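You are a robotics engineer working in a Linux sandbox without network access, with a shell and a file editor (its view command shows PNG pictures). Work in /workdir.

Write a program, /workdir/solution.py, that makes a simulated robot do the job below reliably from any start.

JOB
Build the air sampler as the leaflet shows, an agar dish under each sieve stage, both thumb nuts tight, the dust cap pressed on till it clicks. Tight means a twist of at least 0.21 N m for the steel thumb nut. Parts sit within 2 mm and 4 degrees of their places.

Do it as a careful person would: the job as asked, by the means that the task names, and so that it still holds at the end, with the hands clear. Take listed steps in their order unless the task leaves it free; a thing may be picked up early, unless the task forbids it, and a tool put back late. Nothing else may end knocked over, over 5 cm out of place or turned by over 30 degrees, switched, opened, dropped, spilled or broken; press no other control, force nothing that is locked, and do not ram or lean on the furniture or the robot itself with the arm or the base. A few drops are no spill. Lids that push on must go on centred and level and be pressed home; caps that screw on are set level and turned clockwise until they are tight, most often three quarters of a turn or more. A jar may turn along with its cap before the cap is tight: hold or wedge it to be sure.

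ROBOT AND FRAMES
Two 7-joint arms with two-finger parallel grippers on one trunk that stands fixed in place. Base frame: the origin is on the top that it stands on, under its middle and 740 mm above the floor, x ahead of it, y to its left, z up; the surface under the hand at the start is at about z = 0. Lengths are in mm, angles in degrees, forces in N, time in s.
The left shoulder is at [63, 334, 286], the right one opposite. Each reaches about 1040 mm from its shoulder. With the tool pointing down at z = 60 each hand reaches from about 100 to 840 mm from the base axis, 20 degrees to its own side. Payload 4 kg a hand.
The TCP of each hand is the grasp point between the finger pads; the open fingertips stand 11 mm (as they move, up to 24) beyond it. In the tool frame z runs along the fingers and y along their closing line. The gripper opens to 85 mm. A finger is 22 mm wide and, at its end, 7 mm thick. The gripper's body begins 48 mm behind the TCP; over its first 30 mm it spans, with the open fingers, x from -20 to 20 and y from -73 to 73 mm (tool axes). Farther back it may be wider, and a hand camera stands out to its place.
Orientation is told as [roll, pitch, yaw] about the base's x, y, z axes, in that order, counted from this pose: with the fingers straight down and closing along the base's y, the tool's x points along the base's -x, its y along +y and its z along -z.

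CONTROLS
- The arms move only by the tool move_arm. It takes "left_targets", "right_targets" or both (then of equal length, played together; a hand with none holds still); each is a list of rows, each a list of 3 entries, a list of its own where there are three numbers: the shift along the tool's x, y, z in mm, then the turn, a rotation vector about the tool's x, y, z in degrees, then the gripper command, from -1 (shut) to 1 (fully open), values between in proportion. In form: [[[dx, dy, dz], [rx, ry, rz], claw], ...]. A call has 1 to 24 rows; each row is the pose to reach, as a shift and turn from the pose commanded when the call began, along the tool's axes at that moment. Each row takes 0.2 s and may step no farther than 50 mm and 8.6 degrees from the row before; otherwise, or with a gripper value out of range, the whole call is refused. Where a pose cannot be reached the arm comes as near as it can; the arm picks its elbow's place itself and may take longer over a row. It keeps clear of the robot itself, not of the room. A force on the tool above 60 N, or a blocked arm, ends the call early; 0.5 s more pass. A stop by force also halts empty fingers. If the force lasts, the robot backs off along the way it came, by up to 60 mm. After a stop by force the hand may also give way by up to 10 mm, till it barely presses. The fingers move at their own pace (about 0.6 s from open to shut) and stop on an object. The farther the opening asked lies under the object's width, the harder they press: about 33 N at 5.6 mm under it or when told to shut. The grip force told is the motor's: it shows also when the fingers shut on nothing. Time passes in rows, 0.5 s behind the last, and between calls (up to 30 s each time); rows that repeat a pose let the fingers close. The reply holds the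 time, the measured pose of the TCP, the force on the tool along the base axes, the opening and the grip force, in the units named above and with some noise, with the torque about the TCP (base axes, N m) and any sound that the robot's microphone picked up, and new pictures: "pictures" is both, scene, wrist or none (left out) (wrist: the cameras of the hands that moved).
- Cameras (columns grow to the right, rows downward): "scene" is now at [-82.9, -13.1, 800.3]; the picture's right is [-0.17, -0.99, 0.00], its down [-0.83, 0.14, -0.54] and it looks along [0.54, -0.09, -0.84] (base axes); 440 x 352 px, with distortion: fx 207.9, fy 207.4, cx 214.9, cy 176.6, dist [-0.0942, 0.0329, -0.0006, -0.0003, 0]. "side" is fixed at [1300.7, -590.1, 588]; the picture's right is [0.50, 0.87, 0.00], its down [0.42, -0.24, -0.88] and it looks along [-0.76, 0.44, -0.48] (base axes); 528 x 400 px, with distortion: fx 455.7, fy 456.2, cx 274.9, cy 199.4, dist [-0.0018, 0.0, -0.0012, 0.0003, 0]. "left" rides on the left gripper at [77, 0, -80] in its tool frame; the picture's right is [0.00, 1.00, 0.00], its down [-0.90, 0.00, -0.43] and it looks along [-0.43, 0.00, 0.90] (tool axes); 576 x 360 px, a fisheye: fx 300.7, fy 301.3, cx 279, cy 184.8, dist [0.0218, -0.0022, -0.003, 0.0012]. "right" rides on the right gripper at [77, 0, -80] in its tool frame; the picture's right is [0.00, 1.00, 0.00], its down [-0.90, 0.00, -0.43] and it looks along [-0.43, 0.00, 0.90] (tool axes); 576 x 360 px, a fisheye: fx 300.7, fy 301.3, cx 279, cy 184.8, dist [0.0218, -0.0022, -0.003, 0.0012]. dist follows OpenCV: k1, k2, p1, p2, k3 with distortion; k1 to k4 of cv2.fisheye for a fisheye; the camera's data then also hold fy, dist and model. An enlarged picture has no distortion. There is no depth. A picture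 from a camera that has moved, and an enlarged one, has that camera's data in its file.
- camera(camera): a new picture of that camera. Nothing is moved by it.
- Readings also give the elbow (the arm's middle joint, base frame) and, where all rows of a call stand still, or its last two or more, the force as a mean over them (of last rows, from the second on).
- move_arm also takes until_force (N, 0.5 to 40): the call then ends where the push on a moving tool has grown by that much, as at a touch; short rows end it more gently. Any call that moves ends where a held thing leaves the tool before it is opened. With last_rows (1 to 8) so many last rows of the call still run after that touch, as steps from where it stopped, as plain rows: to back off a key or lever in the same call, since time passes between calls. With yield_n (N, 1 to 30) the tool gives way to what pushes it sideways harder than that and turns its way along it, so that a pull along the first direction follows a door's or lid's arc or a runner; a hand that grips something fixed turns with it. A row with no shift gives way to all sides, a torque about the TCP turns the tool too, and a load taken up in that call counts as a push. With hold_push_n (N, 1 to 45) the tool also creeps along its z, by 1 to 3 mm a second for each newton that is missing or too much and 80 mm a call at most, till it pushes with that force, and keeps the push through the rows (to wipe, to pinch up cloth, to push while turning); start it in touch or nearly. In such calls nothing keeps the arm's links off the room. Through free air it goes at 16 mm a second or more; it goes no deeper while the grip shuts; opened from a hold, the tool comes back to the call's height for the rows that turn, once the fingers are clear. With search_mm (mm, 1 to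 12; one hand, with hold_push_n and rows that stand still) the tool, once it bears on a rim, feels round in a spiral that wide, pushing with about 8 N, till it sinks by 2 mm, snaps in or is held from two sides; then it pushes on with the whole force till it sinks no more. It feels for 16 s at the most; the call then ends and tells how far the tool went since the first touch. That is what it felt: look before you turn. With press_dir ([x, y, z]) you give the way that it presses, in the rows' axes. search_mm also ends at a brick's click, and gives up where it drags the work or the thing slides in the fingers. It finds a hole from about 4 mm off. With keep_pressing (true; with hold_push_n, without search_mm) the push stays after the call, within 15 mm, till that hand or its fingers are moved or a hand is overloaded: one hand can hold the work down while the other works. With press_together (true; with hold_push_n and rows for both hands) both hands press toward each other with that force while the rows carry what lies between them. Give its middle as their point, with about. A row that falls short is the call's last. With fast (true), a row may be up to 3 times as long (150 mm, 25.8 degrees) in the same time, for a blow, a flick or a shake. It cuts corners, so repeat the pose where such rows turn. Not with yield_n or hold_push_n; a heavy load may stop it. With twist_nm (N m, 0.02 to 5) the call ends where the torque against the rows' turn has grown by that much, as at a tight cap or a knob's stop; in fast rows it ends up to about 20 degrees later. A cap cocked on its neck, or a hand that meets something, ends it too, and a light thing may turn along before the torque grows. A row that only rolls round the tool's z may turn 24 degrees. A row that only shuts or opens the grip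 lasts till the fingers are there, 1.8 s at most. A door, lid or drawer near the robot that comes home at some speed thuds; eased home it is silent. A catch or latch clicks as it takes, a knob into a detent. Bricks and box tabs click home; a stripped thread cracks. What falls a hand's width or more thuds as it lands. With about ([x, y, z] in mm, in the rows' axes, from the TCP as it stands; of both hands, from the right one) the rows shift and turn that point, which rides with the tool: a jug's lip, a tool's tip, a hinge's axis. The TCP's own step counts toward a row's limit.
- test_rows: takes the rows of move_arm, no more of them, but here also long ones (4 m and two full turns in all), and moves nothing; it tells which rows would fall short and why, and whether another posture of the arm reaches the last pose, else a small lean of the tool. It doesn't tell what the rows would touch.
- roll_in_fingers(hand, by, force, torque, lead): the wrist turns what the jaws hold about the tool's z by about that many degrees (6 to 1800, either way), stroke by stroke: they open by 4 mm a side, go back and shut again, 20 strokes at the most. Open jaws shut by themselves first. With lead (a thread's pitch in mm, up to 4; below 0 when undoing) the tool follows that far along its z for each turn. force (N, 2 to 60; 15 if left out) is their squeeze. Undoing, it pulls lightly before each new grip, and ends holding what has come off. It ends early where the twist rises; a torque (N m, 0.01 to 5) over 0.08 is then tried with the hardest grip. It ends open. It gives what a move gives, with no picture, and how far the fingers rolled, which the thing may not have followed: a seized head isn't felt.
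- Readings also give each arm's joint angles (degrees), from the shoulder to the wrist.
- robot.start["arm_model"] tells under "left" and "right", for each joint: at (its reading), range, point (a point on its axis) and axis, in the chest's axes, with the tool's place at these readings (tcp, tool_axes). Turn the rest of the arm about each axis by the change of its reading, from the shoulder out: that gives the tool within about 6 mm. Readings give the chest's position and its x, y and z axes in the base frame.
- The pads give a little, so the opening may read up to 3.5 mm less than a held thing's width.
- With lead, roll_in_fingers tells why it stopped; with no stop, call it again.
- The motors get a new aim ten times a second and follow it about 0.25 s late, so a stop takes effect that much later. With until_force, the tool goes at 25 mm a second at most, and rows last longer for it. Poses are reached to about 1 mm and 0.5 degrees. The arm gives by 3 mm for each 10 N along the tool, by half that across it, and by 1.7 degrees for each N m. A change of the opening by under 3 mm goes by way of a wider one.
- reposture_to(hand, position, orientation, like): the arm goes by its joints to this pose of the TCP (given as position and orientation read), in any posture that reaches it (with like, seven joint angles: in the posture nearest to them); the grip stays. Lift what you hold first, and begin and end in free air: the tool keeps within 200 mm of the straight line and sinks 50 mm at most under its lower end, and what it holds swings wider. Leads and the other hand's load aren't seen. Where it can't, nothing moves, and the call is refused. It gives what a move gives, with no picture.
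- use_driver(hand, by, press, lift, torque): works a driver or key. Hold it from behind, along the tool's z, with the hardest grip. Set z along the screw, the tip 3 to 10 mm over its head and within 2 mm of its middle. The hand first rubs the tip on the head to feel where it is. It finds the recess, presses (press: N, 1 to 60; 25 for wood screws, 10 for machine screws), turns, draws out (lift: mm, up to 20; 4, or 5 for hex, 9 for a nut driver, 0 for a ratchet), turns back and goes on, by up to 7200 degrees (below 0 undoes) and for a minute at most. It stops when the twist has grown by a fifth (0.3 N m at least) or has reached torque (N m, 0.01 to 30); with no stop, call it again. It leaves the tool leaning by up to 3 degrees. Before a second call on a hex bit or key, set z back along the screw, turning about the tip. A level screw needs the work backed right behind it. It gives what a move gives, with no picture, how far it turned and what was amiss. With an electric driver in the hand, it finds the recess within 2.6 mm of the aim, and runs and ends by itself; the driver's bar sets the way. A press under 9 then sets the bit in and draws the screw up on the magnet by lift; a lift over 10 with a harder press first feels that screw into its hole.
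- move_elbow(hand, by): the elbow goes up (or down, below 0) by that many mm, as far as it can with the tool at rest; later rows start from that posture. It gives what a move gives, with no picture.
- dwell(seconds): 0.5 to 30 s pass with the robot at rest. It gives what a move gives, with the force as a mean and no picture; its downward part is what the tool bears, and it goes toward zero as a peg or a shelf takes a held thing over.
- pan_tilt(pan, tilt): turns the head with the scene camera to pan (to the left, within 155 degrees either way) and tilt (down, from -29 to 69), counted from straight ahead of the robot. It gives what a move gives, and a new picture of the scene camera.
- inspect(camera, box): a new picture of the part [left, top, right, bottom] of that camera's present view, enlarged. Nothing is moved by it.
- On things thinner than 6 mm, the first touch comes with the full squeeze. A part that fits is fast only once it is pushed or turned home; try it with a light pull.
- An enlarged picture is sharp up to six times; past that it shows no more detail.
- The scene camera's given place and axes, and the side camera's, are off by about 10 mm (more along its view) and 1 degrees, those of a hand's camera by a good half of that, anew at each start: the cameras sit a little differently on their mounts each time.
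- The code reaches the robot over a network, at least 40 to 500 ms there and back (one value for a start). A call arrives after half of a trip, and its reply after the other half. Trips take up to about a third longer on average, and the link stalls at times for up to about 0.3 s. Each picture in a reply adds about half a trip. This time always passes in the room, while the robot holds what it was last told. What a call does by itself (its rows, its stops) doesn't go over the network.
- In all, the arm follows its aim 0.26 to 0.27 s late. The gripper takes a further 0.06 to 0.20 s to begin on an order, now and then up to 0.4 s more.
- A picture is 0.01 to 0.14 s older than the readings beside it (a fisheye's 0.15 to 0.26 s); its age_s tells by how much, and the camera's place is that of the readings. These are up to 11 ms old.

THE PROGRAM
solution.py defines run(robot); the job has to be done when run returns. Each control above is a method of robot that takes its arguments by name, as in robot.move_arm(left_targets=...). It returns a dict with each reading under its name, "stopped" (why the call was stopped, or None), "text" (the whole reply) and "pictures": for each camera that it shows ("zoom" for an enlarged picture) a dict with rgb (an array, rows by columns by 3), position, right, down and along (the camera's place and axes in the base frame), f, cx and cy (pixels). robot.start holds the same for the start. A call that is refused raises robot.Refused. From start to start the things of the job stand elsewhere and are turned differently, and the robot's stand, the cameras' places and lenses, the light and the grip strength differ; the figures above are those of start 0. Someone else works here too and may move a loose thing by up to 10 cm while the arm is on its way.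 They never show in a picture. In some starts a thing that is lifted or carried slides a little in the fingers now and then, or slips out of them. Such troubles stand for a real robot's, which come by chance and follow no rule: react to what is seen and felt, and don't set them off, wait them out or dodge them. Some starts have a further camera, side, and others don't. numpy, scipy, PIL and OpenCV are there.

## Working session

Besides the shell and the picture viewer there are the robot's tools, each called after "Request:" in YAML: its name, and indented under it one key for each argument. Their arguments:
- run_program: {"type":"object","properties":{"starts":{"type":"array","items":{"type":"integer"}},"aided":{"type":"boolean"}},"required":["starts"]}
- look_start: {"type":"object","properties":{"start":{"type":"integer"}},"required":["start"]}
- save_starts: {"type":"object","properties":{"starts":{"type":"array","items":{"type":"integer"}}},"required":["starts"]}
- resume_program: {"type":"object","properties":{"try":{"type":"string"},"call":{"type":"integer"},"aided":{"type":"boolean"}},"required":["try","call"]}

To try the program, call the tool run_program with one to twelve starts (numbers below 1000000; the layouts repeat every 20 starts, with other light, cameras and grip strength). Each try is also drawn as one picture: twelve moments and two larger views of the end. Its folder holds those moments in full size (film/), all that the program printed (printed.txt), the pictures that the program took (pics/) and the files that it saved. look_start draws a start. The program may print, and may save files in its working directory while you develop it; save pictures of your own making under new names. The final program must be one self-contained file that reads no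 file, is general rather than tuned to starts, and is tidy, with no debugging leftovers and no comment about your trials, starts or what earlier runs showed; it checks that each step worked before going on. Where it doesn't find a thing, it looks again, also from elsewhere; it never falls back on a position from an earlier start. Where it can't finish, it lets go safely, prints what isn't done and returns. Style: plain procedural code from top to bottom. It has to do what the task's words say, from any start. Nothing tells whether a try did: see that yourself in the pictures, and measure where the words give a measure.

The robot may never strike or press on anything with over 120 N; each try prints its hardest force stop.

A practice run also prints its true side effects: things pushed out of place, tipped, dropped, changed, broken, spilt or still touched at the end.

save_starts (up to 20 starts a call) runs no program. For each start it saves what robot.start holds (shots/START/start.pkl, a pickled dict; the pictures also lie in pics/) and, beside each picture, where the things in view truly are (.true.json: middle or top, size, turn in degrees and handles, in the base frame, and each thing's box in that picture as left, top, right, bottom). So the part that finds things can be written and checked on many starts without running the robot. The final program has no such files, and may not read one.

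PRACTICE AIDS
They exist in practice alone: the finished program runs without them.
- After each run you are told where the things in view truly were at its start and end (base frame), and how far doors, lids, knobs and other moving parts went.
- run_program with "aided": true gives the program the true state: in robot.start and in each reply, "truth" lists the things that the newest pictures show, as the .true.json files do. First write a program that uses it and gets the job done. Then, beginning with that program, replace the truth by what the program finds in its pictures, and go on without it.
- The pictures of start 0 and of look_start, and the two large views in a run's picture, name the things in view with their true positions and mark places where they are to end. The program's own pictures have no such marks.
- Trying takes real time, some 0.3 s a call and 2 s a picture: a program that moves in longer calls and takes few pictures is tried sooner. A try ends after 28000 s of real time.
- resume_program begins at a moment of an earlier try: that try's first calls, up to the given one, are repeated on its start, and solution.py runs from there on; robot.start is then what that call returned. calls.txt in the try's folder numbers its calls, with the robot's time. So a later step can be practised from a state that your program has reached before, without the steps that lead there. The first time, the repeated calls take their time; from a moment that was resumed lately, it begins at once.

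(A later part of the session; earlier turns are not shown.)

View /workdir/runs/047_start353/film.png

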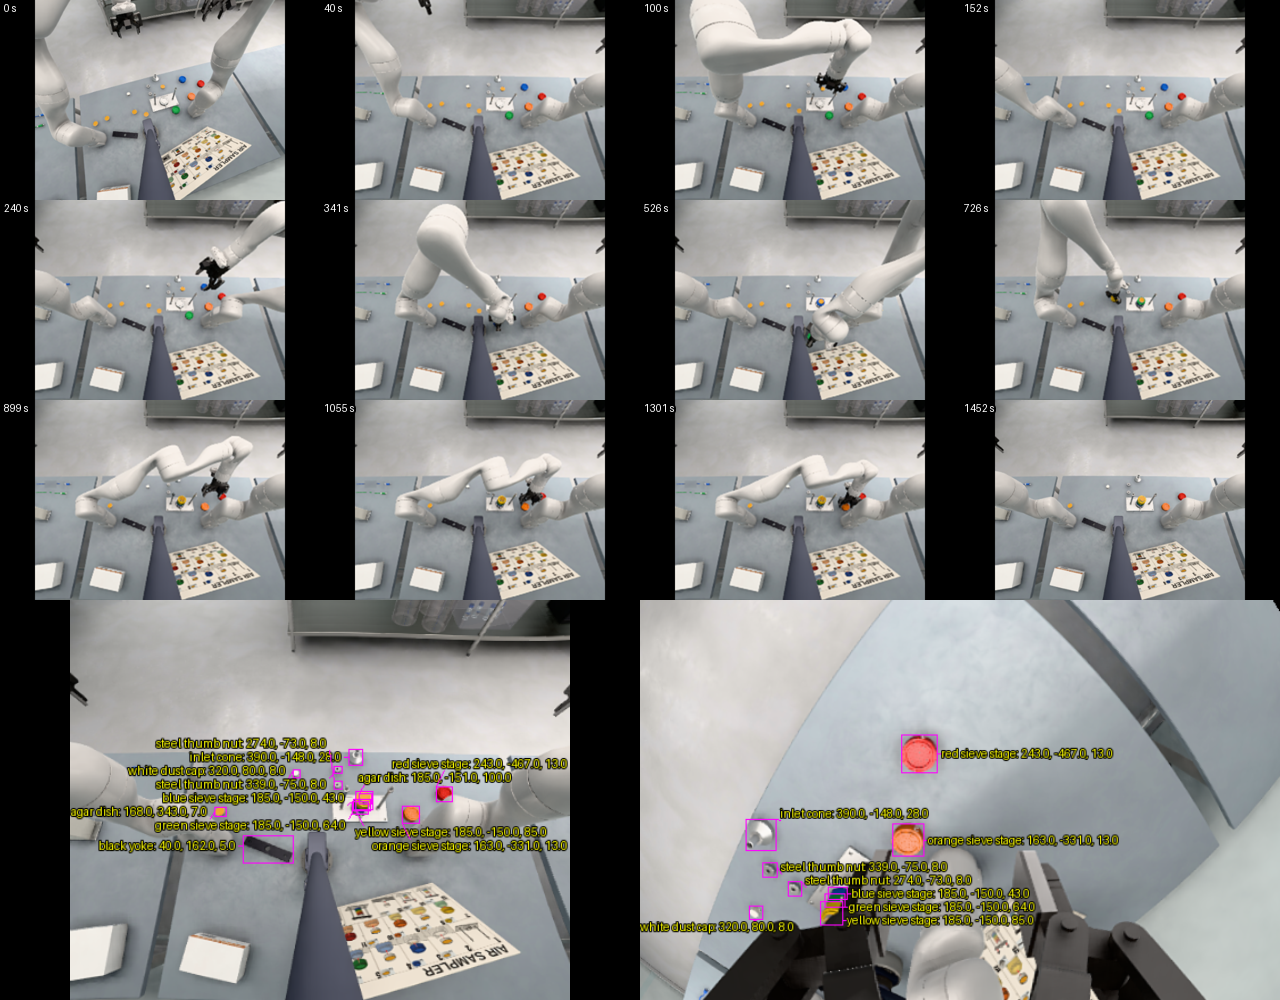

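```bash
cd /workdir && sed -n 520,1000p solution.py
```

```text
    floor = max(start[2], end[2])
    heights = [floor] + [z for z in (110, 150, 200, 240, 280, 330, 390)
                         if abs(z - floor) > 15 and z > min(start[2], end[2])]
    options = []
    for height in heights:
        first, last = at_height(start, height), at_height(end, height)
        vias = [[], [np.r_[first[:3], last[3:]]], [np.r_[last[:3], first[3:]]],
                [np.r_[first[:3], 0, first[4]], np.r_[last[:3], 0, last[4]]]]
        for radius in (170, 270, 420, 560):
            vias.append([np.r_[radius, (first[1:] + last[1:]) / 2]])
            for heading in (first[3], last[3], 0.0):
                vias.append([np.r_[radius, first[1:3], heading, first[4]], np.r_[radius, last[1:3], heading, last[4]]])
        ways = [(0, [first, *via, last]) for via in vias] + [(60, [first]), (60, [last])]
        for handicap, corners in ways:
            corners = [start, *corners, end]
            legs = [paced(from_polar(hand, np.linspace(a, b, 16)))
                    for a, b in zip(corners, corners[1:]) if np.abs(a - b).max() > 1e-6]
            path = np.vstack(legs + [goal])
            cost = len(path) + handicap + 0.3 * swing_along(hand, path, 12.0) + 0.04 * height + 60 * (height < floor)
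            if S.held[hand] is not None:
                cost += 0.1 * max(height, floor) + 0.6 * overhang(path).max()
            options.append((cost, path))
    return [path for _, path in sorted(options, key=lambda option: option[0])]


def plan_route(hand, goal, opening):
    """The best route with ample room, else a tight one in shorter rows, else None. Its ends may have less room."""
    things, held = obstacles(hand), S.held[hand]
    ends = np.array([S.aim[hand], goal])
    end_gaps = clearance(hand, ends, opening, things, held)
    for room, path in product((AMPLE_ROOM, TIGHT_ROOM), routes(hand, goal)):
        fine = np.repeat(path, 2, axis=0)[:-1]
        fine[1::2] += np.c_[np.diff(path[:, :3], axis=0), wrap(np.diff(path[:, 3:], axis=0))] / 2
        from_ends = np.linalg.norm(fine[:, None, :2] - ends[:, :2], axis=2)
        turned = np.abs(wrap(fine[:, None, 3] - ends[:, 3]))
        wanted = np.minimum(room, (end_gaps - 3 + (0.1 * from_ends + 0.2 * turned) * room / AMPLE_ROOM).min(1))
        leaving = np.linalg.norm(fine[:, :3] - ends[0, :3], axis=1) + turned[:, 0] < 20
        if (posture(hand, fine).passable | leaving).all() and all(
                (clearance(hand, fine[rows], opening, things, held) >= wanted[rows]).all()
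                for rows in (slice(0, None, 6), slice(None))):
            return path if room == AMPLE_ROOM else fine
    return None


def reposture(hand, pose):
    """Goes to a pose by the joints, with the elbow up."""
    orientation = Rotation.from_matrix(tool_axes(pose) @ TOOL_DOWN).as_euler("xyz", degrees=True)
    reply = note(S.robot.reposture_to(hand=hand, position=pose[:3].tolist(), orientation=orientation.tolist(),
                                      like=posture(hand, pose).joints.tolist()))
    S.aim[hand], S.aim_axes[hand], S.rests[hand] = np.array(pose), tool_axes(pose), 5
    if reply["stopped"]:
        take_aim_from_reading(hand)
        raise Setback(f"the {hand} arm was stopped: {reply['stopped']}")


def raise_elbow(hand, drift):
    """The arm lets its elbow drift sideways; the planning counts on it being up."""
    wanted, rolled = posture(hand, S.aim[hand]).elbow, abs(S.reading[hand + "_joint angles"][2])
    if np.linalg.norm(wanted - S.reading[hand + "_elbow"]) > drift or 30 < rolled < 90:
        note(S.robot.move_elbow(hand=hand, by=float(max(wanted[2] - S.reading[hand + "_elbow"][2], 10.0))))


def take_route(hand, goal, opening=None):
    """Takes the hand to a pose round all that is known to be in the way. By the wall, the elbow is watched closely."""
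    if opening is None:
        opening = S.opening[hand]
    path = plan_route(hand, goal, S.reading[hand + "_gripper_width"] if S.held[hand] else max(opening, S.opening[hand]))
    if path is None:
        raise Blocked(f"no clear way for the {hand} hand")
    rows, drift = (20, 110.0) if outer_side_open(hand) else (4, 35.0)
    halts = max(len(path) // rows, int(swing_along(hand, path) // 45))
    for index, piece in enumerate(np.array_split(path, halts + 1)):
        sweep(hand, piece, opening, passing=index < halts)
        raise_elbow(hand, drift)


def wound_up(hand):
    """Whether the rows have turned the arm right round, towards the limits of its joints."""
    return (np.abs(S.reading[hand + "_joint angles"])[[0, 2, 4]] > (170, 100, 130)).any()


def unwind(hand):
    """Turns the arm back by its joints, high above the bench. With a joint at its limit, it rises only bit by bit."""
    swing = np.clip(to_polar(hand, S.aim[hand])[1], -65, 65)
    for share, radius in product((1.0, 0.75, 0.5, 0.25, 0.0), (420.0, 360.0, 320.0)):
        high = from_polar(hand, np.array([radius, share * swing, 420.0, 0.0, 0.0]))
        with suppress(Blocked, S.robot.Refused):
            with suppress(FellShort):
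                take_route(hand, high)
            if S.aim[hand][2] > 300:
                reposture(hand, high)
                return


def travel(hand, goal, opening=None):
    """Takes a route to the pose, and sees to it that an empty hand arrives with its arm unwound."""
    take_route(hand, goal, opening)
    if S.held[hand] is None and wound_up(hand):
        unwind(hand)
        take_route(hand, goal)


def park(hand):
    if np.linalg.norm(S.aim[hand][:3] - rest_pose(hand)[:3]) > 5:
        travel(hand, rest_pose(hand))


def viewpoints(hand, target, ranges, leans=(-15, 0, 12, 25, 40, 55)):
    """Poses that have the target near the middle of the hand camera's picture."""
    grid = np.stack(np.meshgrid(np.arange(0.0, 360, 15), leans, ranges), -1).reshape(-1, 3)
    poses = np.c_[np.zeros((len(grid), 3)), grid[:, :2]]
    slant = np.radians(grid[:, 1:2] - CAMERA_PITCH + 4)
    sight = compass(grid[:, 0]) * np.sin(slant) - UP[:3] * np.cos(slant)
    poses[:, :3] = target[:3] - grid[:, 2:] * sight - tool_axes(poses) @ CAMERA_IN_TOOL
    arm = posture(hand, poses)
    keep = arm.good & (arm.turned < 135) & (np.abs(arm.joints[:, 5]) < 100)
    return poses[keep], np.degrees(np.abs(slant[keep, 0])), grid[keep, 2]


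def go_and_view(hand, target, ranges, heading=None, lean=0.0):
    """Moves to a clear viewpoint of the target: a steep one near by, or the nearest to a heading and lean."""
    poses, slants, spans = viewpoints(hand, target, ranges)
    if not len(poses):
        return False
    here = to_polar(hand, S.aim[hand])
    turns = np.array([abs(to_polar(hand, pose)[3] - here[3]) for pose in poses])
    costs = slants + 0.08 * spans + 0.1 * turns + 0.03 * np.linalg.norm(poses[:, :3] - S.aim[hand][:3], axis=1)
    if heading is not None:
        costs = np.abs(wrap(poses[:, 3] - heading)) + 0.7 * np.abs(poses[:, 4] - lean) + 0.2 * spans
    things, tries = obstacles(hand), 0
    for pose in poses[np.argsort(costs)]:
        if clearance(hand, pose[None], 85.0, things)[0] < 24:
            continue
        try:
            travel(hand, pose, 85.0)
            return True
        except Setback:
            tries += 1
            if tries == 4:
                break
    return False


# ---------------------------------------------------------------- pictures

def enlarge(camera, box):
    """A pinhole picture of a part of a camera's view."""
    picture = S.robot.inspect(camera=camera, box=[int(value) for value in box])["pictures"]["zoom"]
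    left, _, right = np.linalg.svd(np.array([picture["right"], picture["down"], picture["along"]], float).T)
    return SimpleNamespace(camera=camera, rgb=np.asarray(picture["rgb"], np.float32), f=picture["f"],
                           position=np.array(picture["position"], float), axes=left @ right,
                           middle=np.array([picture["cx"], picture["cy"]]))


def zoom(hand, target, radius):
    """An enlarged picture of what lies within the radius round the target."""
    lens = S.lens[hand]
    position, axes = measured(hand)
    looking = axes @ rotation([0, -CAMERA_PITCH, 0]) @ rotation([0, 0, 90])
    raw = SimpleNamespace(camera=hand, position=position + axes @ CAMERA_IN_TOOL, axes=looking, f=1.0, middle=0.0)
    slope = project(raw, target[:3])
    steepness = max(np.linalg.norm(slope), 1e-6)
    middle = np.array([lens["cx"], lens["cy"]]) + lens["f"] * np.arctan(steepness) * slope / steepness
    half = max(36.0, lens["f"] * np.arctan(radius / np.linalg.norm(target[:3] - raw.position)))
    size = np.array(lens["rgb"].shape[1::-1])
    low, high = np.clip(middle - half, 0, size), np.clip(middle + half, 0, size)
    if (high - low).min() < 24:
        raise Setback(f"the {hand} camera does not face its target")
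    view = enlarge(hand, (*low, *high))
    view.tool, view.opening = (position, axes), S.reading[hand + "_gripper_width"]
    return view


def eye(view, mount=None):
    """The camera's place, corrected for how it sits on its mount."""
    return view.position + view.axes @ (S.mount[view.camera] if mount is None else mount)[:3]


def project(view, points, mount=None):
    """Pixels of points. A mount holds the camera's shift, its turn and its lens's error in percent."""
    mount = S.mount[view.camera] if mount is None else mount
    local = (points - eye(view, mount)) @ (view.axes @ rotation(mount[3:6]))
    slope = local[..., :2] / np.maximum(local[..., 2:], 1.0)
    steepness = np.linalg.norm(slope, axis=-1, keepdims=True) + 1e-9
    angle = np.minimum(np.arctan(steepness) * (1 + mount[6] / 100), 1.5)
    return view.middle + view.f * slope * np.tan(angle) / steepness


def inside(view, pixels, margin=2.0):
    return ((pixels >= margin) & (pixels < np.array(view.rgb.shape[1::-1]) - 1 - margin)).all(-1)


def sample(image, pixels):
    spots = pixels.reshape(-1, pixels.shape[-2] if pixels.ndim > 1 else 1, 2).astype(np.float32)
    values = cv2.remap(image, spots, None, cv2.INTER_LINEAR, borderMode=cv2.BORDER_REPLICATE)
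    return values.reshape(*pixels.shape[:-1], -1)


def pixels_per_mm(view, point):
    return view.f / ((point[:3] - view.position) @ view.axes[:, 2])


def top_view(view, image, centre, half, step):
    """The level plane through the centre as seen in the image, and which of it is in view."""
    ticks = np.arange(-half, half + step / 2, step)
    xs, ys = np.meshgrid(centre[0] + ticks[::8], centre[1] + ticks[::8])
    coarse = project(view, np.stack([xs, ys, np.full_like(xs, centre[2])], -1)).astype(np.float32)
    shrink = np.array([[0.125, 0, 0], [0, 0.125, 0]])
    pixels = cv2.warpAffine(coarse, shrink, (len(ticks),) * 2, flags=cv2.INTER_LINEAR | cv2.WARP_INVERSE_MAP,
                            borderValue=(-1e4, -1e4))
    return cv2.remap(image, pixels, None, cv2.INTER_LINEAR, borderMode=cv2.BORDER_REPLICATE), inside(view, pixels)


def edge_field(image, faint):
    """Edges as doubled-angle vectors, of about length 1 where they are clear, whatever their sign."""
    gx, gy = (cv2.Sobel(image, cv2.CV_32F, *order, scale=0.125) for order in ((1, 0), (0, 1)))
    xx, yy, xy = (gx * gx).mean(-1), (gy * gy).mean(-1), (gx * gy).mean(-1)
    around = cv2.dilate(xx + yy, np.ones((3, 3)))
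    return np.stack([xx - yy, 2 * xy], -1) / (around + faint ** 2)[..., None]


def hue_and_saturation(view, rgb):
    """With the light's colour taken out; the bench, which fills most of a picture, is bluish grey."""
    light = np.median(view.rgb[::8, ::8].reshape(-1, 3), axis=0) / BENCH_TINT
    hue, saturation = [], []
    for colour in (rgb / (light / light.max()), rgb):
        hsv = cv2.cvtColor(colour.astype(np.float32).reshape(-1, 1, 3), cv2.COLOR_RGB2HSV).reshape(rgb.shape)
        hue.append(hsv[..., 0])
        saturation.append(hsv[..., 1])
    return hue[0], np.minimum(*saturation)


# ---------------------------------------------------------------- outlines of the things

def ring(radius, z, weight=1.0, centre=(0.0, 0.0), gap=1.5):
    """A circular edge as rows of point, tangent and weight."""
    out = compass(np.linspace(0, 360, max(int(2 * np.pi * radius / gap), 32), endpoint=False))
    return np.c_[[*centre, z] + radius * out, np.cross(UP[:3], out), np.full(len(out), weight)]


def rectangle(half_length, half_width, z, gap=2.0):
    """A level rectangle; its short sides weigh as much as its long ones."""
    corners = np.array([[1, 1, 0], [-1, 1, 0], [-1, -1, 0], [1, -1, 0]]) * [half_length, half_width, 0] + [0, 0, z]
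    sides = []
    for start, end in zip(corners, np.roll(corners, -1, 0)):
        length = np.linalg.norm(end - start)
        points = np.linspace(start, end, int(length / gap))[1:-1]
        sides.append(np.c_[points, np.tile(np.r_[(end - start) / length, 2 * half_width / length], (len(points), 1))])
    return np.vstack(sides)


def outline_of(kind):
    rings = [ring(*corner) for corner in SECTIONS.get(kind, []) if corner[2]]
    if kind == "yoke":
        rings = [ring(9.0, 10.0, 0.5)] + [ring(5.0, 10.0, 0.3, (x, 0)) for x in (-ROD_OFFSET, ROD_OFFSET)]
    return np.vstack(rings + ([rectangle(*OBLONGS[kind])] if kind in OBLONGS else []))


def solid_of(kind):
    """The section as a mask with ten cells to the mm, and a free margin of 1 mm underneath."""
    corners = np.round((np.array(SECTIONS[kind])[:, :2] + [0, 1]) * 100).astype(np.int32)
    fine = cv2.fillPoly(np.zeros((6000, 3300), np.uint8), [corners + 5], 255)
    return cv2.resize(fine, (330, 600), interpolation=cv2.INTER_AREA)


def add_toppled(kind, upright, angle, righted, least=0.35):
    """Adds the kind that a part becomes by toppling; its underside goes up on the side of its x."""
    axes, section, size = rotation([0, -angle, 0]), np.array(SECTIONS[upright]), KINDS[upright]
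    corners = np.vstack([ring(radius, z)[:, :3] for radius, z, _ in section]) @ axes.T
    waist = section[section[:, 0] > section[:, 0].max() - 0.3, 1].mean() * axes[:, 2]
    origin = -np.array([waist[0], 0.0, corners[:, 2].min()])
    corners, outline = corners + origin, OUTLINES[upright]
    TOPPLED[kind] = SimpleNamespace(upright=upright, righted=righted, axes=axes, origin=origin,
                                    front=corners[:, 0].max())
    OUTLINES[kind] = np.c_[origin + outline[:, :3] @ axes.T, outline[:, 3:6] @ axes.T, outline[:, 6]]
    middle, half_length = waist[2] + origin[2], np.abs(corners[:, 0]).max() if angle < 180 else 0.0
    KINDS[kind] = Kind(size.radius, corners[:, 2].max(), 2 * section[:, 0].max(), max(middle - 11, 2.5),
                       max(middle - 5, min(middle + 1, 10.0)), half_length, least)


OUTLINES = {kind: outline_of(kind) for kind in (*SECTIONS, *OBLONGS)}
SOLIDS = {kind: solid_of(kind) for kind in SECTIONS}
TOPPLED = {}
add_toppled("lying cone", "cone", 113, "cone")
for flat_kind, least_upturned in (("dish", 0.585), ("stage", 0.46), ("nut", 0.5), ("cap", 0.5)):
    add_toppled("lying " + flat_kind, flat_kind, 90, flat_kind)
    add_toppled("upturned " + flat_kind, flat_kind, 180, "lying " + flat_kind, least_upturned)


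def upright_kind(kind):
    return TOPPLED[kind].upright if kind in TOPPLED else kind


def lies_of(kind):
    """The kinds that a part of this kind may be after a fall, the upright one first."""
    return [upright_kind(kind)] + [other for other in TOPPLED if upright_kind(other) == upright_kind(kind)]


def lying(kind):
    return kind in TOPPLED and KINDS[kind].half_length > 0


def behind_fingers(view, points):
    position, axes = view.tool
    rays = (points + np.linspace(0, 0.9, 19)[:, None, None] * (eye(view) - points) - position) @ axes
    beside = np.abs(rays[..., 1]) - view.opening / 2
    return ((np.abs(rays[..., 0]) < 13) & (beside > -1) & (beside < 18)
            & (rays[..., 2] < fingertip(view.opening) + 1)).any(0)


def flanks(kind, seen_from):
    """The straight lines along which a lying part's walls turn away from the eye."""
    lie, rows = TOPPLED[kind], []
    seen_from, section = (seen_from - lie.origin) @ lie.axes, np.array(SECTIONS[lie.upright])
    for (radius, z, _), (next_radius, next_z, _) in zip(section, section[1:]):
        if z - next_z > 6:
            slope = (next_radius - radius) / (next_z - z)
            cosine = (radius + slope * (seen_from[2] - z)) / np.hypot(*seen_from[:2])
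            for out in compass(bearing(seen_from) + np.array([1, -1]) * np.degrees(np.arccos(np.clip(cosine, -1, 1)))):
                ends = np.array([radius * out + z * UP[:3], next_radius * out + next_z * UP[:3]])
                ends = lie.origin + ends @ lie.axes.T
                along = (ends[1] - ends[0]) / np.linalg.norm(ends[1] - ends[0])
                rows += [[*point, *along, 3.0] for point in np.linspace(*ends, int((z - next_z) / 1.5))]
    return rows


def facing(view, kind, place):
    """The rows of the outline that the thing itself does not hide from the view."""
    outline, seen_from = OUTLINES[kind], (eye(view) - place[:3]) @ place_axes(place)
    if kind in OBLONGS:
        return outline
    if lying(kind):
        outline = np.vstack([outline, flanks(kind, seen_from)])
    sight = seen_from - outline[:, :3]
    sight /= np.linalg.norm(sight, axis=1, keepdims=True)
    rays = outline[:, :3] + np.r_[0.5:8:0.5, 8:50:2][:, None, None] * sight
    if kind in TOPPLED:
        rays = (rays - TOPPLED[kind].origin) @ TOPPLED[kind].axes
    cells = 10 * np.stack([np.hypot(rays[..., 0], rays[..., 1]), rays[..., 2] + 1], -1)
    return outline[(sample(SOLIDS[upright_kind(kind)], cells) < 190).all((0, 2))]


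def outline_in(view, kind, place):
    """The outline as the view shows it: points in the thing's frame, pixels, normals, weights and the share in view."""
    outline = facing(view, kind, place)
    points = placed(outline[:, :3], place)
    pixels = project(view, points)
    along = project(view, placed(outline[:, :3] + 0.1 * outline[:, 3:6], place)) - pixels
    normals = along[:, ::-1] * [1, -1] / (np.linalg.norm(along, axis=1, keepdims=True) + 1e-9)
    shown = inside(view, pixels) & ~behind_fingers(view, points)
    return SimpleNamespace(points=outline[shown, :3], pixels=pixels[shown], normals=normals[shown],
                           weights=outline[shown, 6], share=outline[shown, 6].sum() / max(outline[:, 6].sum(), 1))


def agreement(view, seen, pixels, scale):
    """How well the picture's edges at these pixels run along the outline's, point by point."""
    blur = 0.6 if scale < 3 else 0.9
    fields = view.__dict__.setdefault("edges", {})
    if blur not in fields:
        fields[blur] = edge_field(cv2.GaussianBlur(view.rgb, (0, 0), blur), FAINT_EDGE / (0.4 + blur))
    x, y = seen.normals.T
    return (sample(fields[blur], pixels) * np.c_[x * x - y * y, 2 * x * y]).sum(-1)


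def support(view, kind, place):
    """How well the picture's edges bear out a thing at a place, from 0 to about 1."""
    seen, scale = outline_in(view, kind, place), pixels_per_mm(view, place)
    if seen.share < 0.5:
        return 0.0
    slack = np.array([-1, 0, 1])[:, None, None] * max(0.2 * scale, 1.0)
    agreed = agreement(view, seen, seen.pixels + slack * seen.normals, scale).max(0)
    return np.average(agreed, weights=seen.weights) * np.sqrt(seen.share)


def best_of(view, kind, place, changes):
    """Tries all these changes of the place, and gives the place that the picture's edges bear out best."""
    seen = outline_in(view, kind, place)
    if seen.share < 0.3:
        return place
    pick = slice(None, None, 1 + len(seen.points) // 300)
    seen = SimpleNamespace(**{name: getattr(seen, name)[pick] for name in ("points", "pixels", "normals", "weights")})
    slopes = np.float32([project(view, placed(seen.points, place + step)) - seen.pixels for step in np.eye(6)])
    scale = pixels_per_mm(view, place)
    scores = [agreement(view, seen, seen.pixels + np.tensordot(batch, slopes, 1), scale) @ seen.weights
              for batch in np.array_split(changes.astype(np.float32), 1 + len(changes) // 2000)]
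    return place + changes[np.argmax(np.concatenate(scores))]


def changes_along(*ways):
    """All combinations of steps along the ways, each given as a direction, a reach and a step."""
    ticks = np.meshgrid(*[np.arange(-round(reach / step), round(reach / step) + 1) * step for _, reach, step in ways])
    return np.stack(ticks, -1).reshape(-1, len(ways)) @ np.array([direction for direction, _, _ in ways])


def edge_matches(view, kind, place, window):
    """For the outline's points, the nearest clear edge within the window (mm) along their normals."""
    seen, scale = outline_in(view, kind, place), pixels_per_mm(view, place)
    seen.view, normals = view, seen.normals
    if len(normals) < 8:
        return seen
    offsets = np.arange(-8, 9) * max(window * scale, 2.0) / 7
    smooth = cv2.GaussianBlur(view.rgb, (0, 0), max(0.6, 0.1 * scale))
    spots = seen.pixels[:, None] + offsets[:, None] * normals[:, None]
    aside = 0.25 * scale * (normals[:, ::-1] * [1, -1])[:, None]
    rise = sum(sample(smooth, spots + step * aside + 0.5 * normals[:, None])
               - sample(smooth, spots + step * aside - 0.5 * normals[:, None]) for step in (-1, 0, 1)) / 3
    strength = np.sqrt((rise ** 2).mean(-1)) * scale
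    before, middle, after = strength[:, :-2], strength[:, 1:-1], strength[:, 2:]
    merit = (middle > before) * (middle >= after) * np.sqrt(middle) * np.exp(-1.5 * (offsets[1:-1] / offsets[-2]) ** 2)
    rows, best = np.arange(len(normals)), merit.argmax(1)
    before, middle, after = before[rows, best], middle[rows, best], after[rows, best]
    sharpness = np.maximum(2 * middle - before - after, 1e-6)
    shift = offsets[best + 1] + 0.5 * (offsets[1] - offsets[0]) * (after - before) / sharpness
    seen.pixels = seen.pixels + (merit[rows, best] > 0)[:, None] * shift[:, None] * normals
    seen.weights = (merit[rows, best] > 0) * np.sqrt(seen.weights) * middle / np.hypot(middle, 4 * FAINT_EDGE) / scale
    return seen


def misfit(match, place, mount=None):
    """How far the outline lies from its matched edges, in mm, eased for strays and scaled for least squares."""
    gaps = ((project(match.view, placed(match.points, place), mount) - match.pixels) * match.normals).sum(1)
    gaps = gaps * match.weights / EDGE_ERROR
    return np.sign(gaps) * np.sqrt(np.log1p(gaps ** 2) * 40 / max(len(gaps), 40))


def refine(views, kind, place, spread, windows):
    """The place that best fits the edges in the views. The spread tells how far each figure may stray."""
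    expected, spread = place, np.array(spread, float)
    free = spread > 0
    place = np.array(place, float)
    for window in windows:
        matches = [edge_matches(view, kind, place, window) for view in views]

        def residuals(values):
            place[free] = values
            gaps = [misfit(match, place) for match in matches]
            return np.concatenate(gaps + [(values - expected[free]) / spread[free]])

        place[free] = least_squares(residuals, place[free], method="lm", max_nfev=80).x
    return place


def towards_eye(view, place):
    """The change of a place that raises it by 1 mm and leaves it where it is in the picture."""
    sight = eye(view) - place[:3]
    return np.r_[sight / sight[2], 0.0, 0.0, 0.0]


def tipping(kind, axis):
    """The change of a place that tips it by one degree about a level axis through its top."""
    return np.r_[np.cross(KINDS[kind].height * UP[:3], np.radians(axis)), 0.0, axis[:2]]


def fit(view, kind, place, reach, rise=0.0, turn=0.0, tip=None):
    """The place of a thing that may be off by so much sideways, in height, in yaw, and tipped as given."""
    scale = pixels_per_mm(view, place)
    step, size = max(0.25, 1.0 / scale), np.abs(OUTLINES[kind][:, :2]).max()
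    depth_step = 1.5 * step * (eye(view)[2] - place[2]) / size
    for share, coarseness in ((1.0, 1.4), (0.2, 1.0)):
        ways = [(way, max(share * reach, 3 * step), coarseness * step) for way in (ALONG_X, ALONG_Y)]
        if rise:
            ways.append((towards_eye(view, place), max(share * rise, depth_step / 2), coarseness * depth_step / 2))
        if turn:
            ways.append((ABOUT_Z, share * turn, np.degrees(coarseness * step / size)))
        if tip is not None:
            ways.append((tip, 15.0 * share, np.degrees(2 * coarseness * step / size)))
        place = best_of(view, kind, place, changes_along(*ways))
    spread = np.array([1.0, 1.0, 2.0 * (rise > 0), 1.0 * (turn > 0)] + [2.0 * (tip is not None)] * 2)
    return refine([view], kind, place, spread * max(1.0, 6 / scale), (1.8 * step, 1.4 * step))


def fit_freely(view, other, kind, place):
    """The place of a thing that may be tipped any way: the other view tells how far it is from the first."""
    step, size = max(0.4, 1.0 / pixels_per_mm(view, place)), np.abs(OUTLINES[kind][:, :2]).max()
    spread = (2, 2, 4, 2.0 * (KINDS[kind].half_length > 0), 5, 5)
    for reach, rise, tip in ((1.6, 16, 16), (0.8, 4, 6)):
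        sideways = [(ALONG_X, reach, step), (ALONG_Y, reach, step)]
        tips = [(tipping(kind, axis), tip, np.degrees(1.5 * reach / size)) for axis in np.eye(3)[:2]]
        place = best_of(view, kind, place, changes_along(*sideways, *tips))
        place = best_of(other, kind, place, changes_along(*sideways, (towards_eye(view, place), rise, 1.0)))
        place = refine([view, other], kind, place, spread, (3 * step, 1.5 * step))
```

```bash
cd /workdir && sed -n 1000,1480p solution.py
```

```text
        place = refine([view, other], kind, place, spread, (3 * step, 1.5 * step))
    return place


# ---------------------------------------------------------------- finding things

def peaks_of(total, step, half, least):
    """The peaks of a top view within reach of its middle, the highest first: row, column and offset of each."""
    peaks = np.argwhere((total == cv2.dilate(total, np.ones((int(15 / step),) * 2))) & (total > least))
    peaks = peaks[np.argsort(-total[tuple(peaks.T)])]
    offsets = np.c_[(peaks[:, ::-1] - (len(total) - 1) / 2) * step, np.zeros(len(peaks))]
    return [(*peak, offset) for peak, offset in zip(peaks, offsets) if np.abs(offset).max() <= half]


def odd_spots(view, kind, centre, half):
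    """Where something of about this kind's size stands out from the bench, away from all that is known."""
    step, radius, things = 2.0, KINDS[kind].radius, obstacles(view.camera, [S.stray])
    image, seen = top_view(view, view.rgb, centre + radius * UP[:3], 8 * step * np.ceil((half + 60) / step / 8), step)
    odd = np.linalg.norm(image - cv2.medianBlur(image.astype(np.uint8), 75), axis=-1)
    odd = cv2.GaussianBlur(np.minimum(odd, 40) * seen, (0, 0), 0.5 * radius / step)
    for _, _, offset in peaks_of(odd, step, half, 14):
        middle = centre + offset + radius * UP[:3]
        ray = middle + np.arange(-radius, 200, 4)[:, None] * towards_eye(view, middle)[:3]
        if distances(ray, things).min() > 3 and not behind_fingers(view, middle[None])[0]:
            yield centre + offset


def lying_at(view, kind, spot):
    """The place near the spot that suits a lying part best, sought in a coarse picture."""
    radius = KINDS[kind].radius
    factor = min(28 / radius / pixels_per_mm(view, spot), 1.0)
    coarse = SimpleNamespace(**vars(view))
    coarse.rgb = cv2.resize(view.rgb, None, fx=factor, fy=factor, interpolation=cv2.INTER_AREA)
    coarse.f, coarse.middle, coarse.edges = factor * view.f, factor * (view.middle + 0.5) - 0.5, {}
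    reach = 0.7 * max(radius, KINDS[kind].half_length)
    changes = changes_along((ALONG_X, reach, radius / 20), (ALONG_Y, reach, radius / 20))
    places = [best_of(coarse, kind, place_at(*spot, yaw), changes) for yaw in np.arange(0, 360, 7.5)]
    places.sort(key=lambda place: -support(coarse, kind, place))
    places = [fit(view, kind, place, 2.0, turn=6.0) for place in places[:4]]
    return max(places, key=lambda place: support(view, kind, place))


def likely_places(view, kind, centre, half, count):
    """The places near the centre where the edges on the thing's top fit best, by trying them all."""
    if lying(kind):
        return [lying_at(view, kind, spot) for spot in islice(odd_spots(view, kind, centre[:3], half), 3)]
    oblong = kind in OBLONGS
    if oblong:
        outline, step = rectangle(*OBLONGS[kind], 1.0), max(1.5, half / 150)
    else:
        outline, step = np.vstack([ring(*circle, gap=0.5) for circle in TOP_RINGS[kind]]), max(0.5, half / 320)
    reach = int(np.linalg.norm(outline[:, :2], axis=1).max() / step) + 3
    size = 8 * step * np.ceil((half + (110 if oblong else 30)) / step / 8)
    fields = view.__dict__.setdefault("planes", {})
    for z in np.unique(outline[:, 2].round()):
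        if (z, size, *centre[:3]) not in fields:
            smooth = cv2.GaussianBlur(view.rgb, (0, 0), max(0.3, 0.5 * step * pixels_per_mm(view, centre)))
            image, seen = top_view(view, smooth, centre[:3] + [0, 0, z], size, step)
            fields[z, size, *centre[:3]] = edge_field(image, FAINT_EDGE * min(step, 1.0)) * seen[..., None]
    yaws, totals = np.arange(0, 180, 2.5) if oblong else [0.0], []
    for yaw in yaws:
        turned, total = rotation([0, 0, yaw]), 0.0
        cells = np.round(outline[:, :3] @ turned.T / step).astype(int) + reach
        doubled = 2 * np.radians(bearing(outline[:, 3:6]) + yaw + 90)
        for z in np.unique(outline[:, 2].round()):
            level = outline[:, 2].round() == z
            for layer, wave in enumerate((np.cos, np.sin)):
                kernel = np.zeros((2 * reach + 1,) * 2)
                weights = wave(doubled) * outline[:, 6] / outline[:, 6].sum()
                np.add.at(kernel, (cells[level, 1], cells[level, 0]), weights[level])
                total = total + cv2.filter2D(fields[z, size, *centre[:3]][..., layer], -1, kernel)
        totals.append(cv2.GaussianBlur(total, (0, 0), 0.7))
    total, best = np.max(totals, 0), np.argmax(totals, 0)
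    peaks = peaks_of(total, step, half, 0.1)[:count]
    return [place_at(*(centre[:3] + offset), yaws[best[i, j]]) for i, j, offset in peaks]


def colour_at(view, place, radius, z):
    """The median colour on a circle round the thing's axis."""
    return np.median(sample(view.rgb, project(view, placed(ring(radius, z)[:, :3], place))), axis=0)


def richest_tint(view, place, radii, z):
    """The hue and saturation of the most coloured quarter of these circles, which glare has bleached least."""
    colours = sample(view.rgb, project(view, placed(np.vstack([ring(radius, z)[:, :3] for radius in radii]), place)))
    saturation = hue_and_saturation(view, colours)[1]
    return hue_and_saturation(view, np.median(colours[saturation >= np.percentile(saturation, 75)], axis=0))


def agar_tint(view, place):
    """The agar's colour is rich in an open dish, and pale through the bottom of an upturned one."""
    return richest_tint(view, place, (8, 11, 13.5, 15.5), 10)


def grey_walled(view, place):
    """A dish has a grey wall, which tells it from the ring of a yellow or orange stage."""
    wall = sample(view.rgb, project(view, placed(np.vstack([ring(17, z)[:, :3] for z in (10, 12.8)]), place)))
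    return np.percentile(hue_and_saturation(view, wall)[1], 20) < 0.45 * agar_tint(view, place)[1]


def stage_name(hue, richness):
    name = min(STAGE_HUES, key=lambda colour: abs(wrap(hue - STAGE_HUES[colour])))
    return name if richness > (0.3 if name == "blue" else 0.16) else None


def name_of_toppled(view, kind, place):
    upright, size = upright_kind(kind), KINDS[kind]
    hue, richness = richest_tint(view, place, np.array([0.2, 0.4, 0.6]) * size.radius, size.height / 2)
    if upright == "stage":
        return stage_name(hue, richness)
    if upright == "dish":
        suits = 15 < hue < 75 and richness > 0.1 and (lying(kind) or agar_tint(view, place)[1] < 0.36)
    else:
        suits = hue_and_saturation(view, colour_at(view, place, 0.75 * size.radius, 0.7 * size.height))[1] < 0.3
    return upright if suits else None


def name_by_looks(view, kind, place):
    """The name of the thing, if its colours suit the kind."""
    if kind in TOPPLED:
        return name_of_toppled(view, kind, place)
    radius, z = FACES[kind]
    face, bench = colour_at(view, place, radius, z), np.median(view.rgb[::8, ::8])
    saturation = hue_and_saturation(view, face)[1]
    coloured = saturation > 0.22 or face.max() > 240
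    if kind == "stage":
        return stage_name(*richest_tint(view, place, (18, 19.5, 21, 22.5, 24), 23)) if coloured else None
    if kind == "dish":
        hue, richness = agar_tint(view, place)
        rim_hue, rim_saturation = hue_and_saturation(view, colour_at(view, place, 22, 13))
        rimmed = abs(wrap(rim_hue - 30)) < 50 and rim_saturation > 0.5 * saturation
        suits = coloured and richness > 0.1 and 20 < hue < 75 and (grey_walled(view, place) if place[2] else not rimmed)
    elif kind == "yoke":
        suits = face.mean() < 0.75 * bench
    elif kind == "cap":
        suits = saturation < 0.15 and min(face.mean(), colour_at(view, place, 2, z).mean()) > min(1.1 * bench, 245)
    else:
        suits = max(saturation, hue_and_saturation(view, colour_at(view, place, *TOP_RINGS[kind][0]))[1]) < 0.3
    return kind if suits else None


def sightings(view, kind, centre, half):
    """The things of one kind that the view shows near the centre."""
    found = []
    for place in likely_places(view, kind, centre, half, 3 if kind in OBLONGS else 7):
        name = name_by_looks(view, kind, place)
        if name is not None:
            if kind in OBLONGS:
                place = refine([view], kind, place, (2, 2, 0, 2, 0, 0), (2.5, 1.5))
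            found.append(SimpleNamespace(kind=kind, name=name, place=place, score=support(view, kind, place)))
    return found


def leaflet_in(view):
    """How well the leaflet's coloured drawings fit the view at best, and the middle of its lower edge there."""
    step, half, slope = 6.0, 1056.0, np.radians(LEAFLET_SLOPE)
    hue, saturation = hue_and_saturation(view, view.rgb)
    paper = np.clip(5 * (view.rgb[..., 0] / np.percentile(view.rgb[..., 0], 35) - 1.25), 0, 1) * (saturation < 0.25)
    layers = []
    for colour, _, up in LEAFLET_SPOTS:
        ink = np.exp(-(wrap(hue - STAGE_HUES[colour]) / (25 if colour in COLOURS[:2] else 14)) ** 2)
        ink = ink * np.clip(5 * saturation - 1.2, 0, 1)
        image, seen = top_view(view, np.float32(np.dstack([ink, paper])), UP[:3] * up * np.sin(slope), half, step)
        ink, around = (cv2.GaussianBlur(image[..., i] * seen, (0, 0), blur / step) for i, blur in enumerate((12, 25)))
        layers.append(np.sqrt(np.minimum(ink, 0.4)) * np.minimum(3 * around, 1))
    best = (0.0, None)
    for yaw in np.arange(0, 360, 2.5):
        total = 0.0
        for layer, (_, along, up) in zip(layers, LEAFLET_SPOTS):
            dx, dy, _ = (along * compass(yaw) + up * np.cos(slope) * compass(yaw + 90)) / step
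            total = total + cv2.warpAffine(layer, np.array([[1, 0, -dx], [0, 1, -dy]]), layer.shape) / len(layers)
        _, score, _, (i, j) = cv2.minMaxLoc(total)
        if score > best[0]:
            best = (score, place_at(i * step - half, j * step - half, yaw=yaw))
    return best


# ---------------------------------------------------------------- taking stock

def use(hand):
    """Gets the other arm out of this one's way."""
    for other in HANDS:
        if other != hand:
            park(other)


def hidden(view, point, things):
    sight = eye(view) - point
    ray = point + np.arange(2.0, min(np.linalg.norm(sight) - 60, 300), 4.0)[:, None] * sight / np.linalg.norm(sight)
    return distances(ray, np.array(things)).min() < 0


def top_of(thing):
    return placed(UP[:3] * KINDS[thing.kind].height, thing.place)


def loose_parts():
    return [part for part in S.parts if not part.fitted]


def on_bench(part):
    return part.place[2] == 0


def standing(part):
    return on_bench(part) and part.kind not in TOPPLED


def certainty(part):
    return part.score - KINDS[part.kind].least


def doubtful(part):
    return certainty(part) < 0.08


def overlap(one, other):
    """Whether two things would stand in one another."""
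    return any(distances(top_of(a)[None] * [1, 1, 0], np.array(part_obstacles(b))).min() < 0.6 * KINDS[a.kind].radius
               for a, b in ((one, other), (other, one)))


def kinds_sought():
    """A part is sought upturned once one of its kind has fallen, and lying only while that one is missing."""
    toppled = [kind for part in S.fallen for kind in lies_of(part.kind) if part.name in missing() or not lying(kind)]
    return [kind for kind in KINDS if kind not in TOPPLED or kind in toppled]


def parts_in(view, centre, half):
    """The parts that the view shows on the bench; of two claims on one spot the stronger stands."""
    fixed = obstacles(view.camera, loose_parts())
    claims = [seen for kind in kinds_sought() for seen in sightings(view, kind, centre, half)
              if seen.score > KINDS[kind].least and not hidden(view, top_of(seen), fixed)
              and distances(top_of(seen)[None], fixed).min() > 0.3 * KINDS[kind].radius]
    kept = []
    for seen in sorted(claims, key=certainty, reverse=True):
        if not any(overlap(seen, other) or hidden(view, top_of(seen), part_obstacles(other))
                   or hidden(view, top_of(other), part_obstacles(seen)) for other in kept):
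            kept.append(seen)
    return kept


def take_stock(hand, centre, radius):
    """Takes a picture round the centre and brings the list of loose parts up to date with it.

    Only a close picture can tell that a part is gone, or overrule a clearer sighting.
    """
    centre = np.r_[centre[:2], 0.0]
    view = zoom(hand, centre, radius)
    close, unseen = radius < 160, loose_parts()
    for seen in parts_in(view, centre, radius):
        rivals = [part for part in loose_parts() if overlap(part, seen)]
        unseen = [part for part in unseen if not overlap(part, seen)]
        if close or all(certainty(part) < certainty(seen) for part in rivals):
            for part in rivals:
                forget(part)
            part = next((part for part in rivals if part.name == seen.name), SimpleNamespace(fitted=False, failures=0))
            part.kind, part.name, part.place, part.score = seen.kind, seen.name, seen.place, seen.score
            S.parts.append(part)
            if not doubtful(part):
                S.bench.append(part.place[:2])
    for part in unseen if close else []:
        top = top_of(part)
        in_view = (np.abs(top - centre)[:2].max() < radius - 5 and inside(view, project(view, top), 50)
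                   and not behind_fingers(view, top[None])[0] and not hidden(view, top, obstacles(hand, [part])))
        if in_view and support(view, part.kind, part.place) < 0.7 * KINDS[part.kind].least:
            forget(part)


def known(part):
    return any(other is part for other in S.parts)


def forget(part):
    S.parts = [other for other in S.parts if other is not part]


def lose_track(part):
    """Has the next recovery look for the part round where it was last."""
    forget(part)
    S.stray = part


def surplus(name):
    """How many more parts of this name are listed than the sampler takes."""
    parts = S.parts + [held.part for held in S.held.values() if held]
    return [part.name for part in parts].count(name) - STEPS.count(name)


def missing():
    return [name for name in sorted(set(STEPS)) if surplus(name) < 0]


def bench_spots(hand, around, shift=0.0):
    """The middles of the pictures that cover this hand's side of the bench, the nearest first."""
    spots = [np.array([x + shift, SIDE[hand] * (y + shift), 0.0]) for x in (40, 360, 680, 980) for y in (90, 400)]
    return sorted(spots, key=lambda spot: np.linalg.norm(spot[:2] - around[:2]))


def find_leaflet():
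    height, width = np.shape(S.lens["scene"]["rgb"])[:2]
    best = (0.0, None)
    for pan, tilt in ((0, 69), (0, 45), (50, 60), (-50, 60), (140, 69), (-140, 69)):
        note(S.robot.pan_tilt(pan=pan, tilt=tilt))
        best = max(best, leaflet_in(enlarge("scene", (0, 0, width, height))), key=lambda found: found[0])
        if best[0] > 0.25:
            break
    if best[0] < 0.15:
        raise Setback("the leaflet is nowhere to be seen")
    S.leaflet = best[1]


def look_closer_at_leaflet(hand):
    middle = S.leaflet[:3] + 80 * compass(S.leaflet[3] + 90) + 160 * UP[:3]
    if np.linalg.norm(middle - S.base[:3]) < 420 and middle[0] > 0 and go_and_view(hand, middle, (380, 460)):
        score, place = leaflet_in(zoom(hand, middle, 260))
        if score > 0.25 and np.linalg.norm(place[:2] - S.leaflet[:2]) < 60:
            S.leaflet = place


def base_in(view, centre, half):
    """The base's place as this view alone tells it, or None."""
    def fitted_base(place):
        nearer = towards_eye(view, place)
        changes = changes_along((ALONG_X, 7, 1), (ALONG_Y, 7, 1), (nearer, 2, 2), (ABOUT_Z, 1.5, 0.75))
        rough = [best_of(view, "base", place + rise * nearer, changes) for rise in range(-24, 25, 6)]
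        fine = [refine([view], "base", guess, (3, 3, 8, 1, 1, 1), (2.5, 1.5, 1.0)) for guess in rough]
        return max(fine, key=lambda guess: support(view, "base", guess))

    for place in likely_places(view, "base", centre, half, 3):
        if not hidden(view, place[:3], leaflet_obstacles()):
            place = fitted_base(fitted_base(place))
            if support(view, "base", place) > 0.63:
                return place
    return None


def find_base():
    for shift in (0.0, -150.0):
        for hand in reversed(HANDS):
            use(hand)
            for spot in bench_spots(hand, np.array([380.0, 0.0]), shift):
                if go_and_view(hand, spot, (480, 600, 720)):
                    place = base_in(zoom(hand, spot, 300), spot, 300)
                    if place is not None:
                        S.base = place_at(*place[:2], yaw=place[3])
                        return
    raise Setback("the sampler's base is nowhere to be seen")


def adjust_camera(hand, matches):
    """Solves for the camera's mount and the base's place from the edges matched in several views."""
    expected = np.r_[np.zeros(7), S.base[:2], 0.0, S.base[3]]
    spread = np.array([8, 8, 8, 1, 1, 1, 0.3, 30, 30, 0.05, 5])

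    def residuals(values):
        gaps = [misfit(match, place_at(*values[7:]), values[:7]) for match in matches]
        return np.concatenate(gaps + [(values - expected) / spread])

    def rough(values):
        return np.sign(residuals(values)) * np.sqrt(np.expm1(np.minimum(residuals(values) ** 2, 50)))

    values = np.r_[S.mount[hand], S.base[:4]]
    for function in (rough, residuals):
        values = least_squares(function, values, x_scale=spread, max_nfev=40).x
    S.mount[hand], S.base = values[:7], place_at(*values[7:])


def calibrate(hand):
    """Finds how the hand's camera sits on its mount, by looking at the base from several sides."""
    outward, views, matches = bearing(S.base[:3] - SHOULDER[hand]), [], []
    for turn, lean, aside, span in ((-115, 0, 0, 330), (-40, 25, 120, 400), (-40, 25, -120, 400),
                                    (20, 0, 0, 330), (50, 40, 0, 400), (115, 0, 0, 330)):
        target = S.base[:3] + aside * compass(outward + turn + 90)
        if go_and_view(hand, target, (span, span + 70, span + 140), outward + turn, lean):
            view = zoom(hand, S.base, 135)
            place = base_in(view, S.base, 35)
            if place is not None:
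                place[3] = S.base[3] + wrap(2 * (place[3] - S.base[3])) / 2
                views.append(view)
                matches.append(edge_matches(view, "base", place, 1.0))
    if len(views) < 4:
        raise Setback(f"the {hand} camera does not see the base from enough sides")
    adjust_camera(hand, matches)
    for window in (2.5, 1.2):
        S.calibration[hand] = [edge_matches(view, "base", S.base, window) for view in views]
        adjust_camera(hand, S.calibration[hand])


def calibrate_close_up(hand):
    """Adds views of the base's ring from where the parts will be held."""
    matches = S.calibration[hand]
    for heading in building_headings(hand)[::-1]:
        travel(hand, np.r_[S.base[:2], 72.0, heading, 0.0], 66.0)
        view = zoom(hand, S.base[:3] + (SEAT_Z + SPIGOT) * UP[:3], 42)
        place = fit(view, "seat", S.base, 5.0, 6.0)
        if support(view, "seat", place) > 0.4:
            matches.append(edge_matches(view, "seat", place, 0.4))
    adjust_camera(hand, matches)


def search(hand, shift=0.0):
    """Looks over the hand's side of the bench until no part is missing. A surplus part may be the missing one."""
    use(hand)
    if hand not in S.calibration:
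        base = S.base
        try:
            calibrate(hand)
        finally:
            S.base = base
    for spot in bench_spots(hand, S.base, shift):
        if missing() and go_and_view(hand, spot, (450, 560, 700)):
            take_stock(hand, spot, 290)
    for part in sorted(loose_parts(), key=certainty):
        if missing() and surplus(part.name) > 0 and go_and_view(hand, part.place, (260, 320, 380)):
            take_stock(hand, part.place, 150)


def search_everywhere(name=None):
    """Searches with both hands, and again from elsewhere, until the named part (or every part) is known."""
    rounds = product((0.0, -160.0, 80.0), sorted(HANDS, key=lambda hand: hand != S.builder))
    for shift, hand in sorted(rounds, key=lambda turn: not outer_side_open(turn[1])):
        if missing() if name is None else name in missing():
            try:
                search(hand, shift)
            except Setback as setback:
                print(setback)


def search_near(hand, place):
    """Looks for a missing part round the place where it was last, closely at first."""
    spot = np.r_[place[:2], 0.0]
    for radius, ranges in ((150, (260, 320, 380)), (290, (450, 560, 700))):
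        if missing() and go_and_view(hand, spot, ranges):
            take_stock(hand, spot, radius)


def fallen_in(views, part, kind):
    """How well two views show a fallen part as this kind, and where: flat on the bench, or resting on something."""
    size, things = KINDS[kind], obstacles(views[0].camera, [part])
    twins = [other.place for other in S.parts if other.name == part.name]

    def plausible(view, place):
        points = np.array([[0, 0, 0], [0, 0.7, 0.6], [0, -0.7, 0.6]]) * [0, size.radius, size.height]
        under, *sides = distances(placed(points, place), things).min(1)
        borne = place[2] == 0 or place[2] > -2 and under < max(size.radius, size.half_length) + 6
        new = all(np.linalg.norm(place[:3] - twin[:3]) > 18 for twin in twins)
        return borne and min(sides) > -3 and new and name_by_looks(view, kind, place) == part.name

    found = [(0.0, None)]
    for view, other in (views, views[::-1]):
        claims = [place for z in np.arange(0.0, 1 if lying(kind) else part.place[2] + 8, 8)
                  for place in likely_places(view, kind, np.r_[part.place[:2], z], 80.0, 3) if plausible(view, place)]
        for claim in sorted(claims, key=lambda place: -support(view, kind, place))[:4]:
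            if claim[2] == 0:
                flat = [fit(either, kind, claim, 2.0, turn=2.0 * (size.half_length > 0)) for either in views]
                score = np.mean([support(either, kind, place) for either, place in zip(views, flat)])
                found.append((score, np.mean(flat, 0)))
            if not lying(kind):
                place = fit_freely(view, other, kind, claim)
                score = np.mean([support(either, kind, place) for either in views])
                found.append((plausible(view, place) * score - 0.02, place))
    score, place = max(found, key=lambda claim: claim[0])
    return SimpleNamespace(kind=kind, place=place, score=score)


def find_stray():
    """Looks from two sides for the part that has fallen: right under where it was, lower down, then farther afield."""
    part = S.stray
    S.fallen.append(part)
    hand = min(S.calibration, key=lambda hand: np.linalg.norm(S.aim[hand][:3] - part.place[:3]))
    outward, size = bearing(part.place[:3] - SHOULDER[hand]), max(KINDS[part.kind].half_length, 30.0)
    use(hand)
    for z in sorted({max(part.place[2] - 25, 0.0), 0.0}, reverse=True):
        spot = np.r_[part.place[:2], z]
        views = [zoom(hand, spot, 70 + size) for turn in (-65, 65)
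                 if go_and_view(hand, spot, (240, 290, 350), outward + turn)]
        if len(views) < 2:
            continue
        seen = max((fallen_in(views, part, kind) for kind in lies_of(part.kind)), key=certainty)
        if certainty(seen) > 0.03:
```

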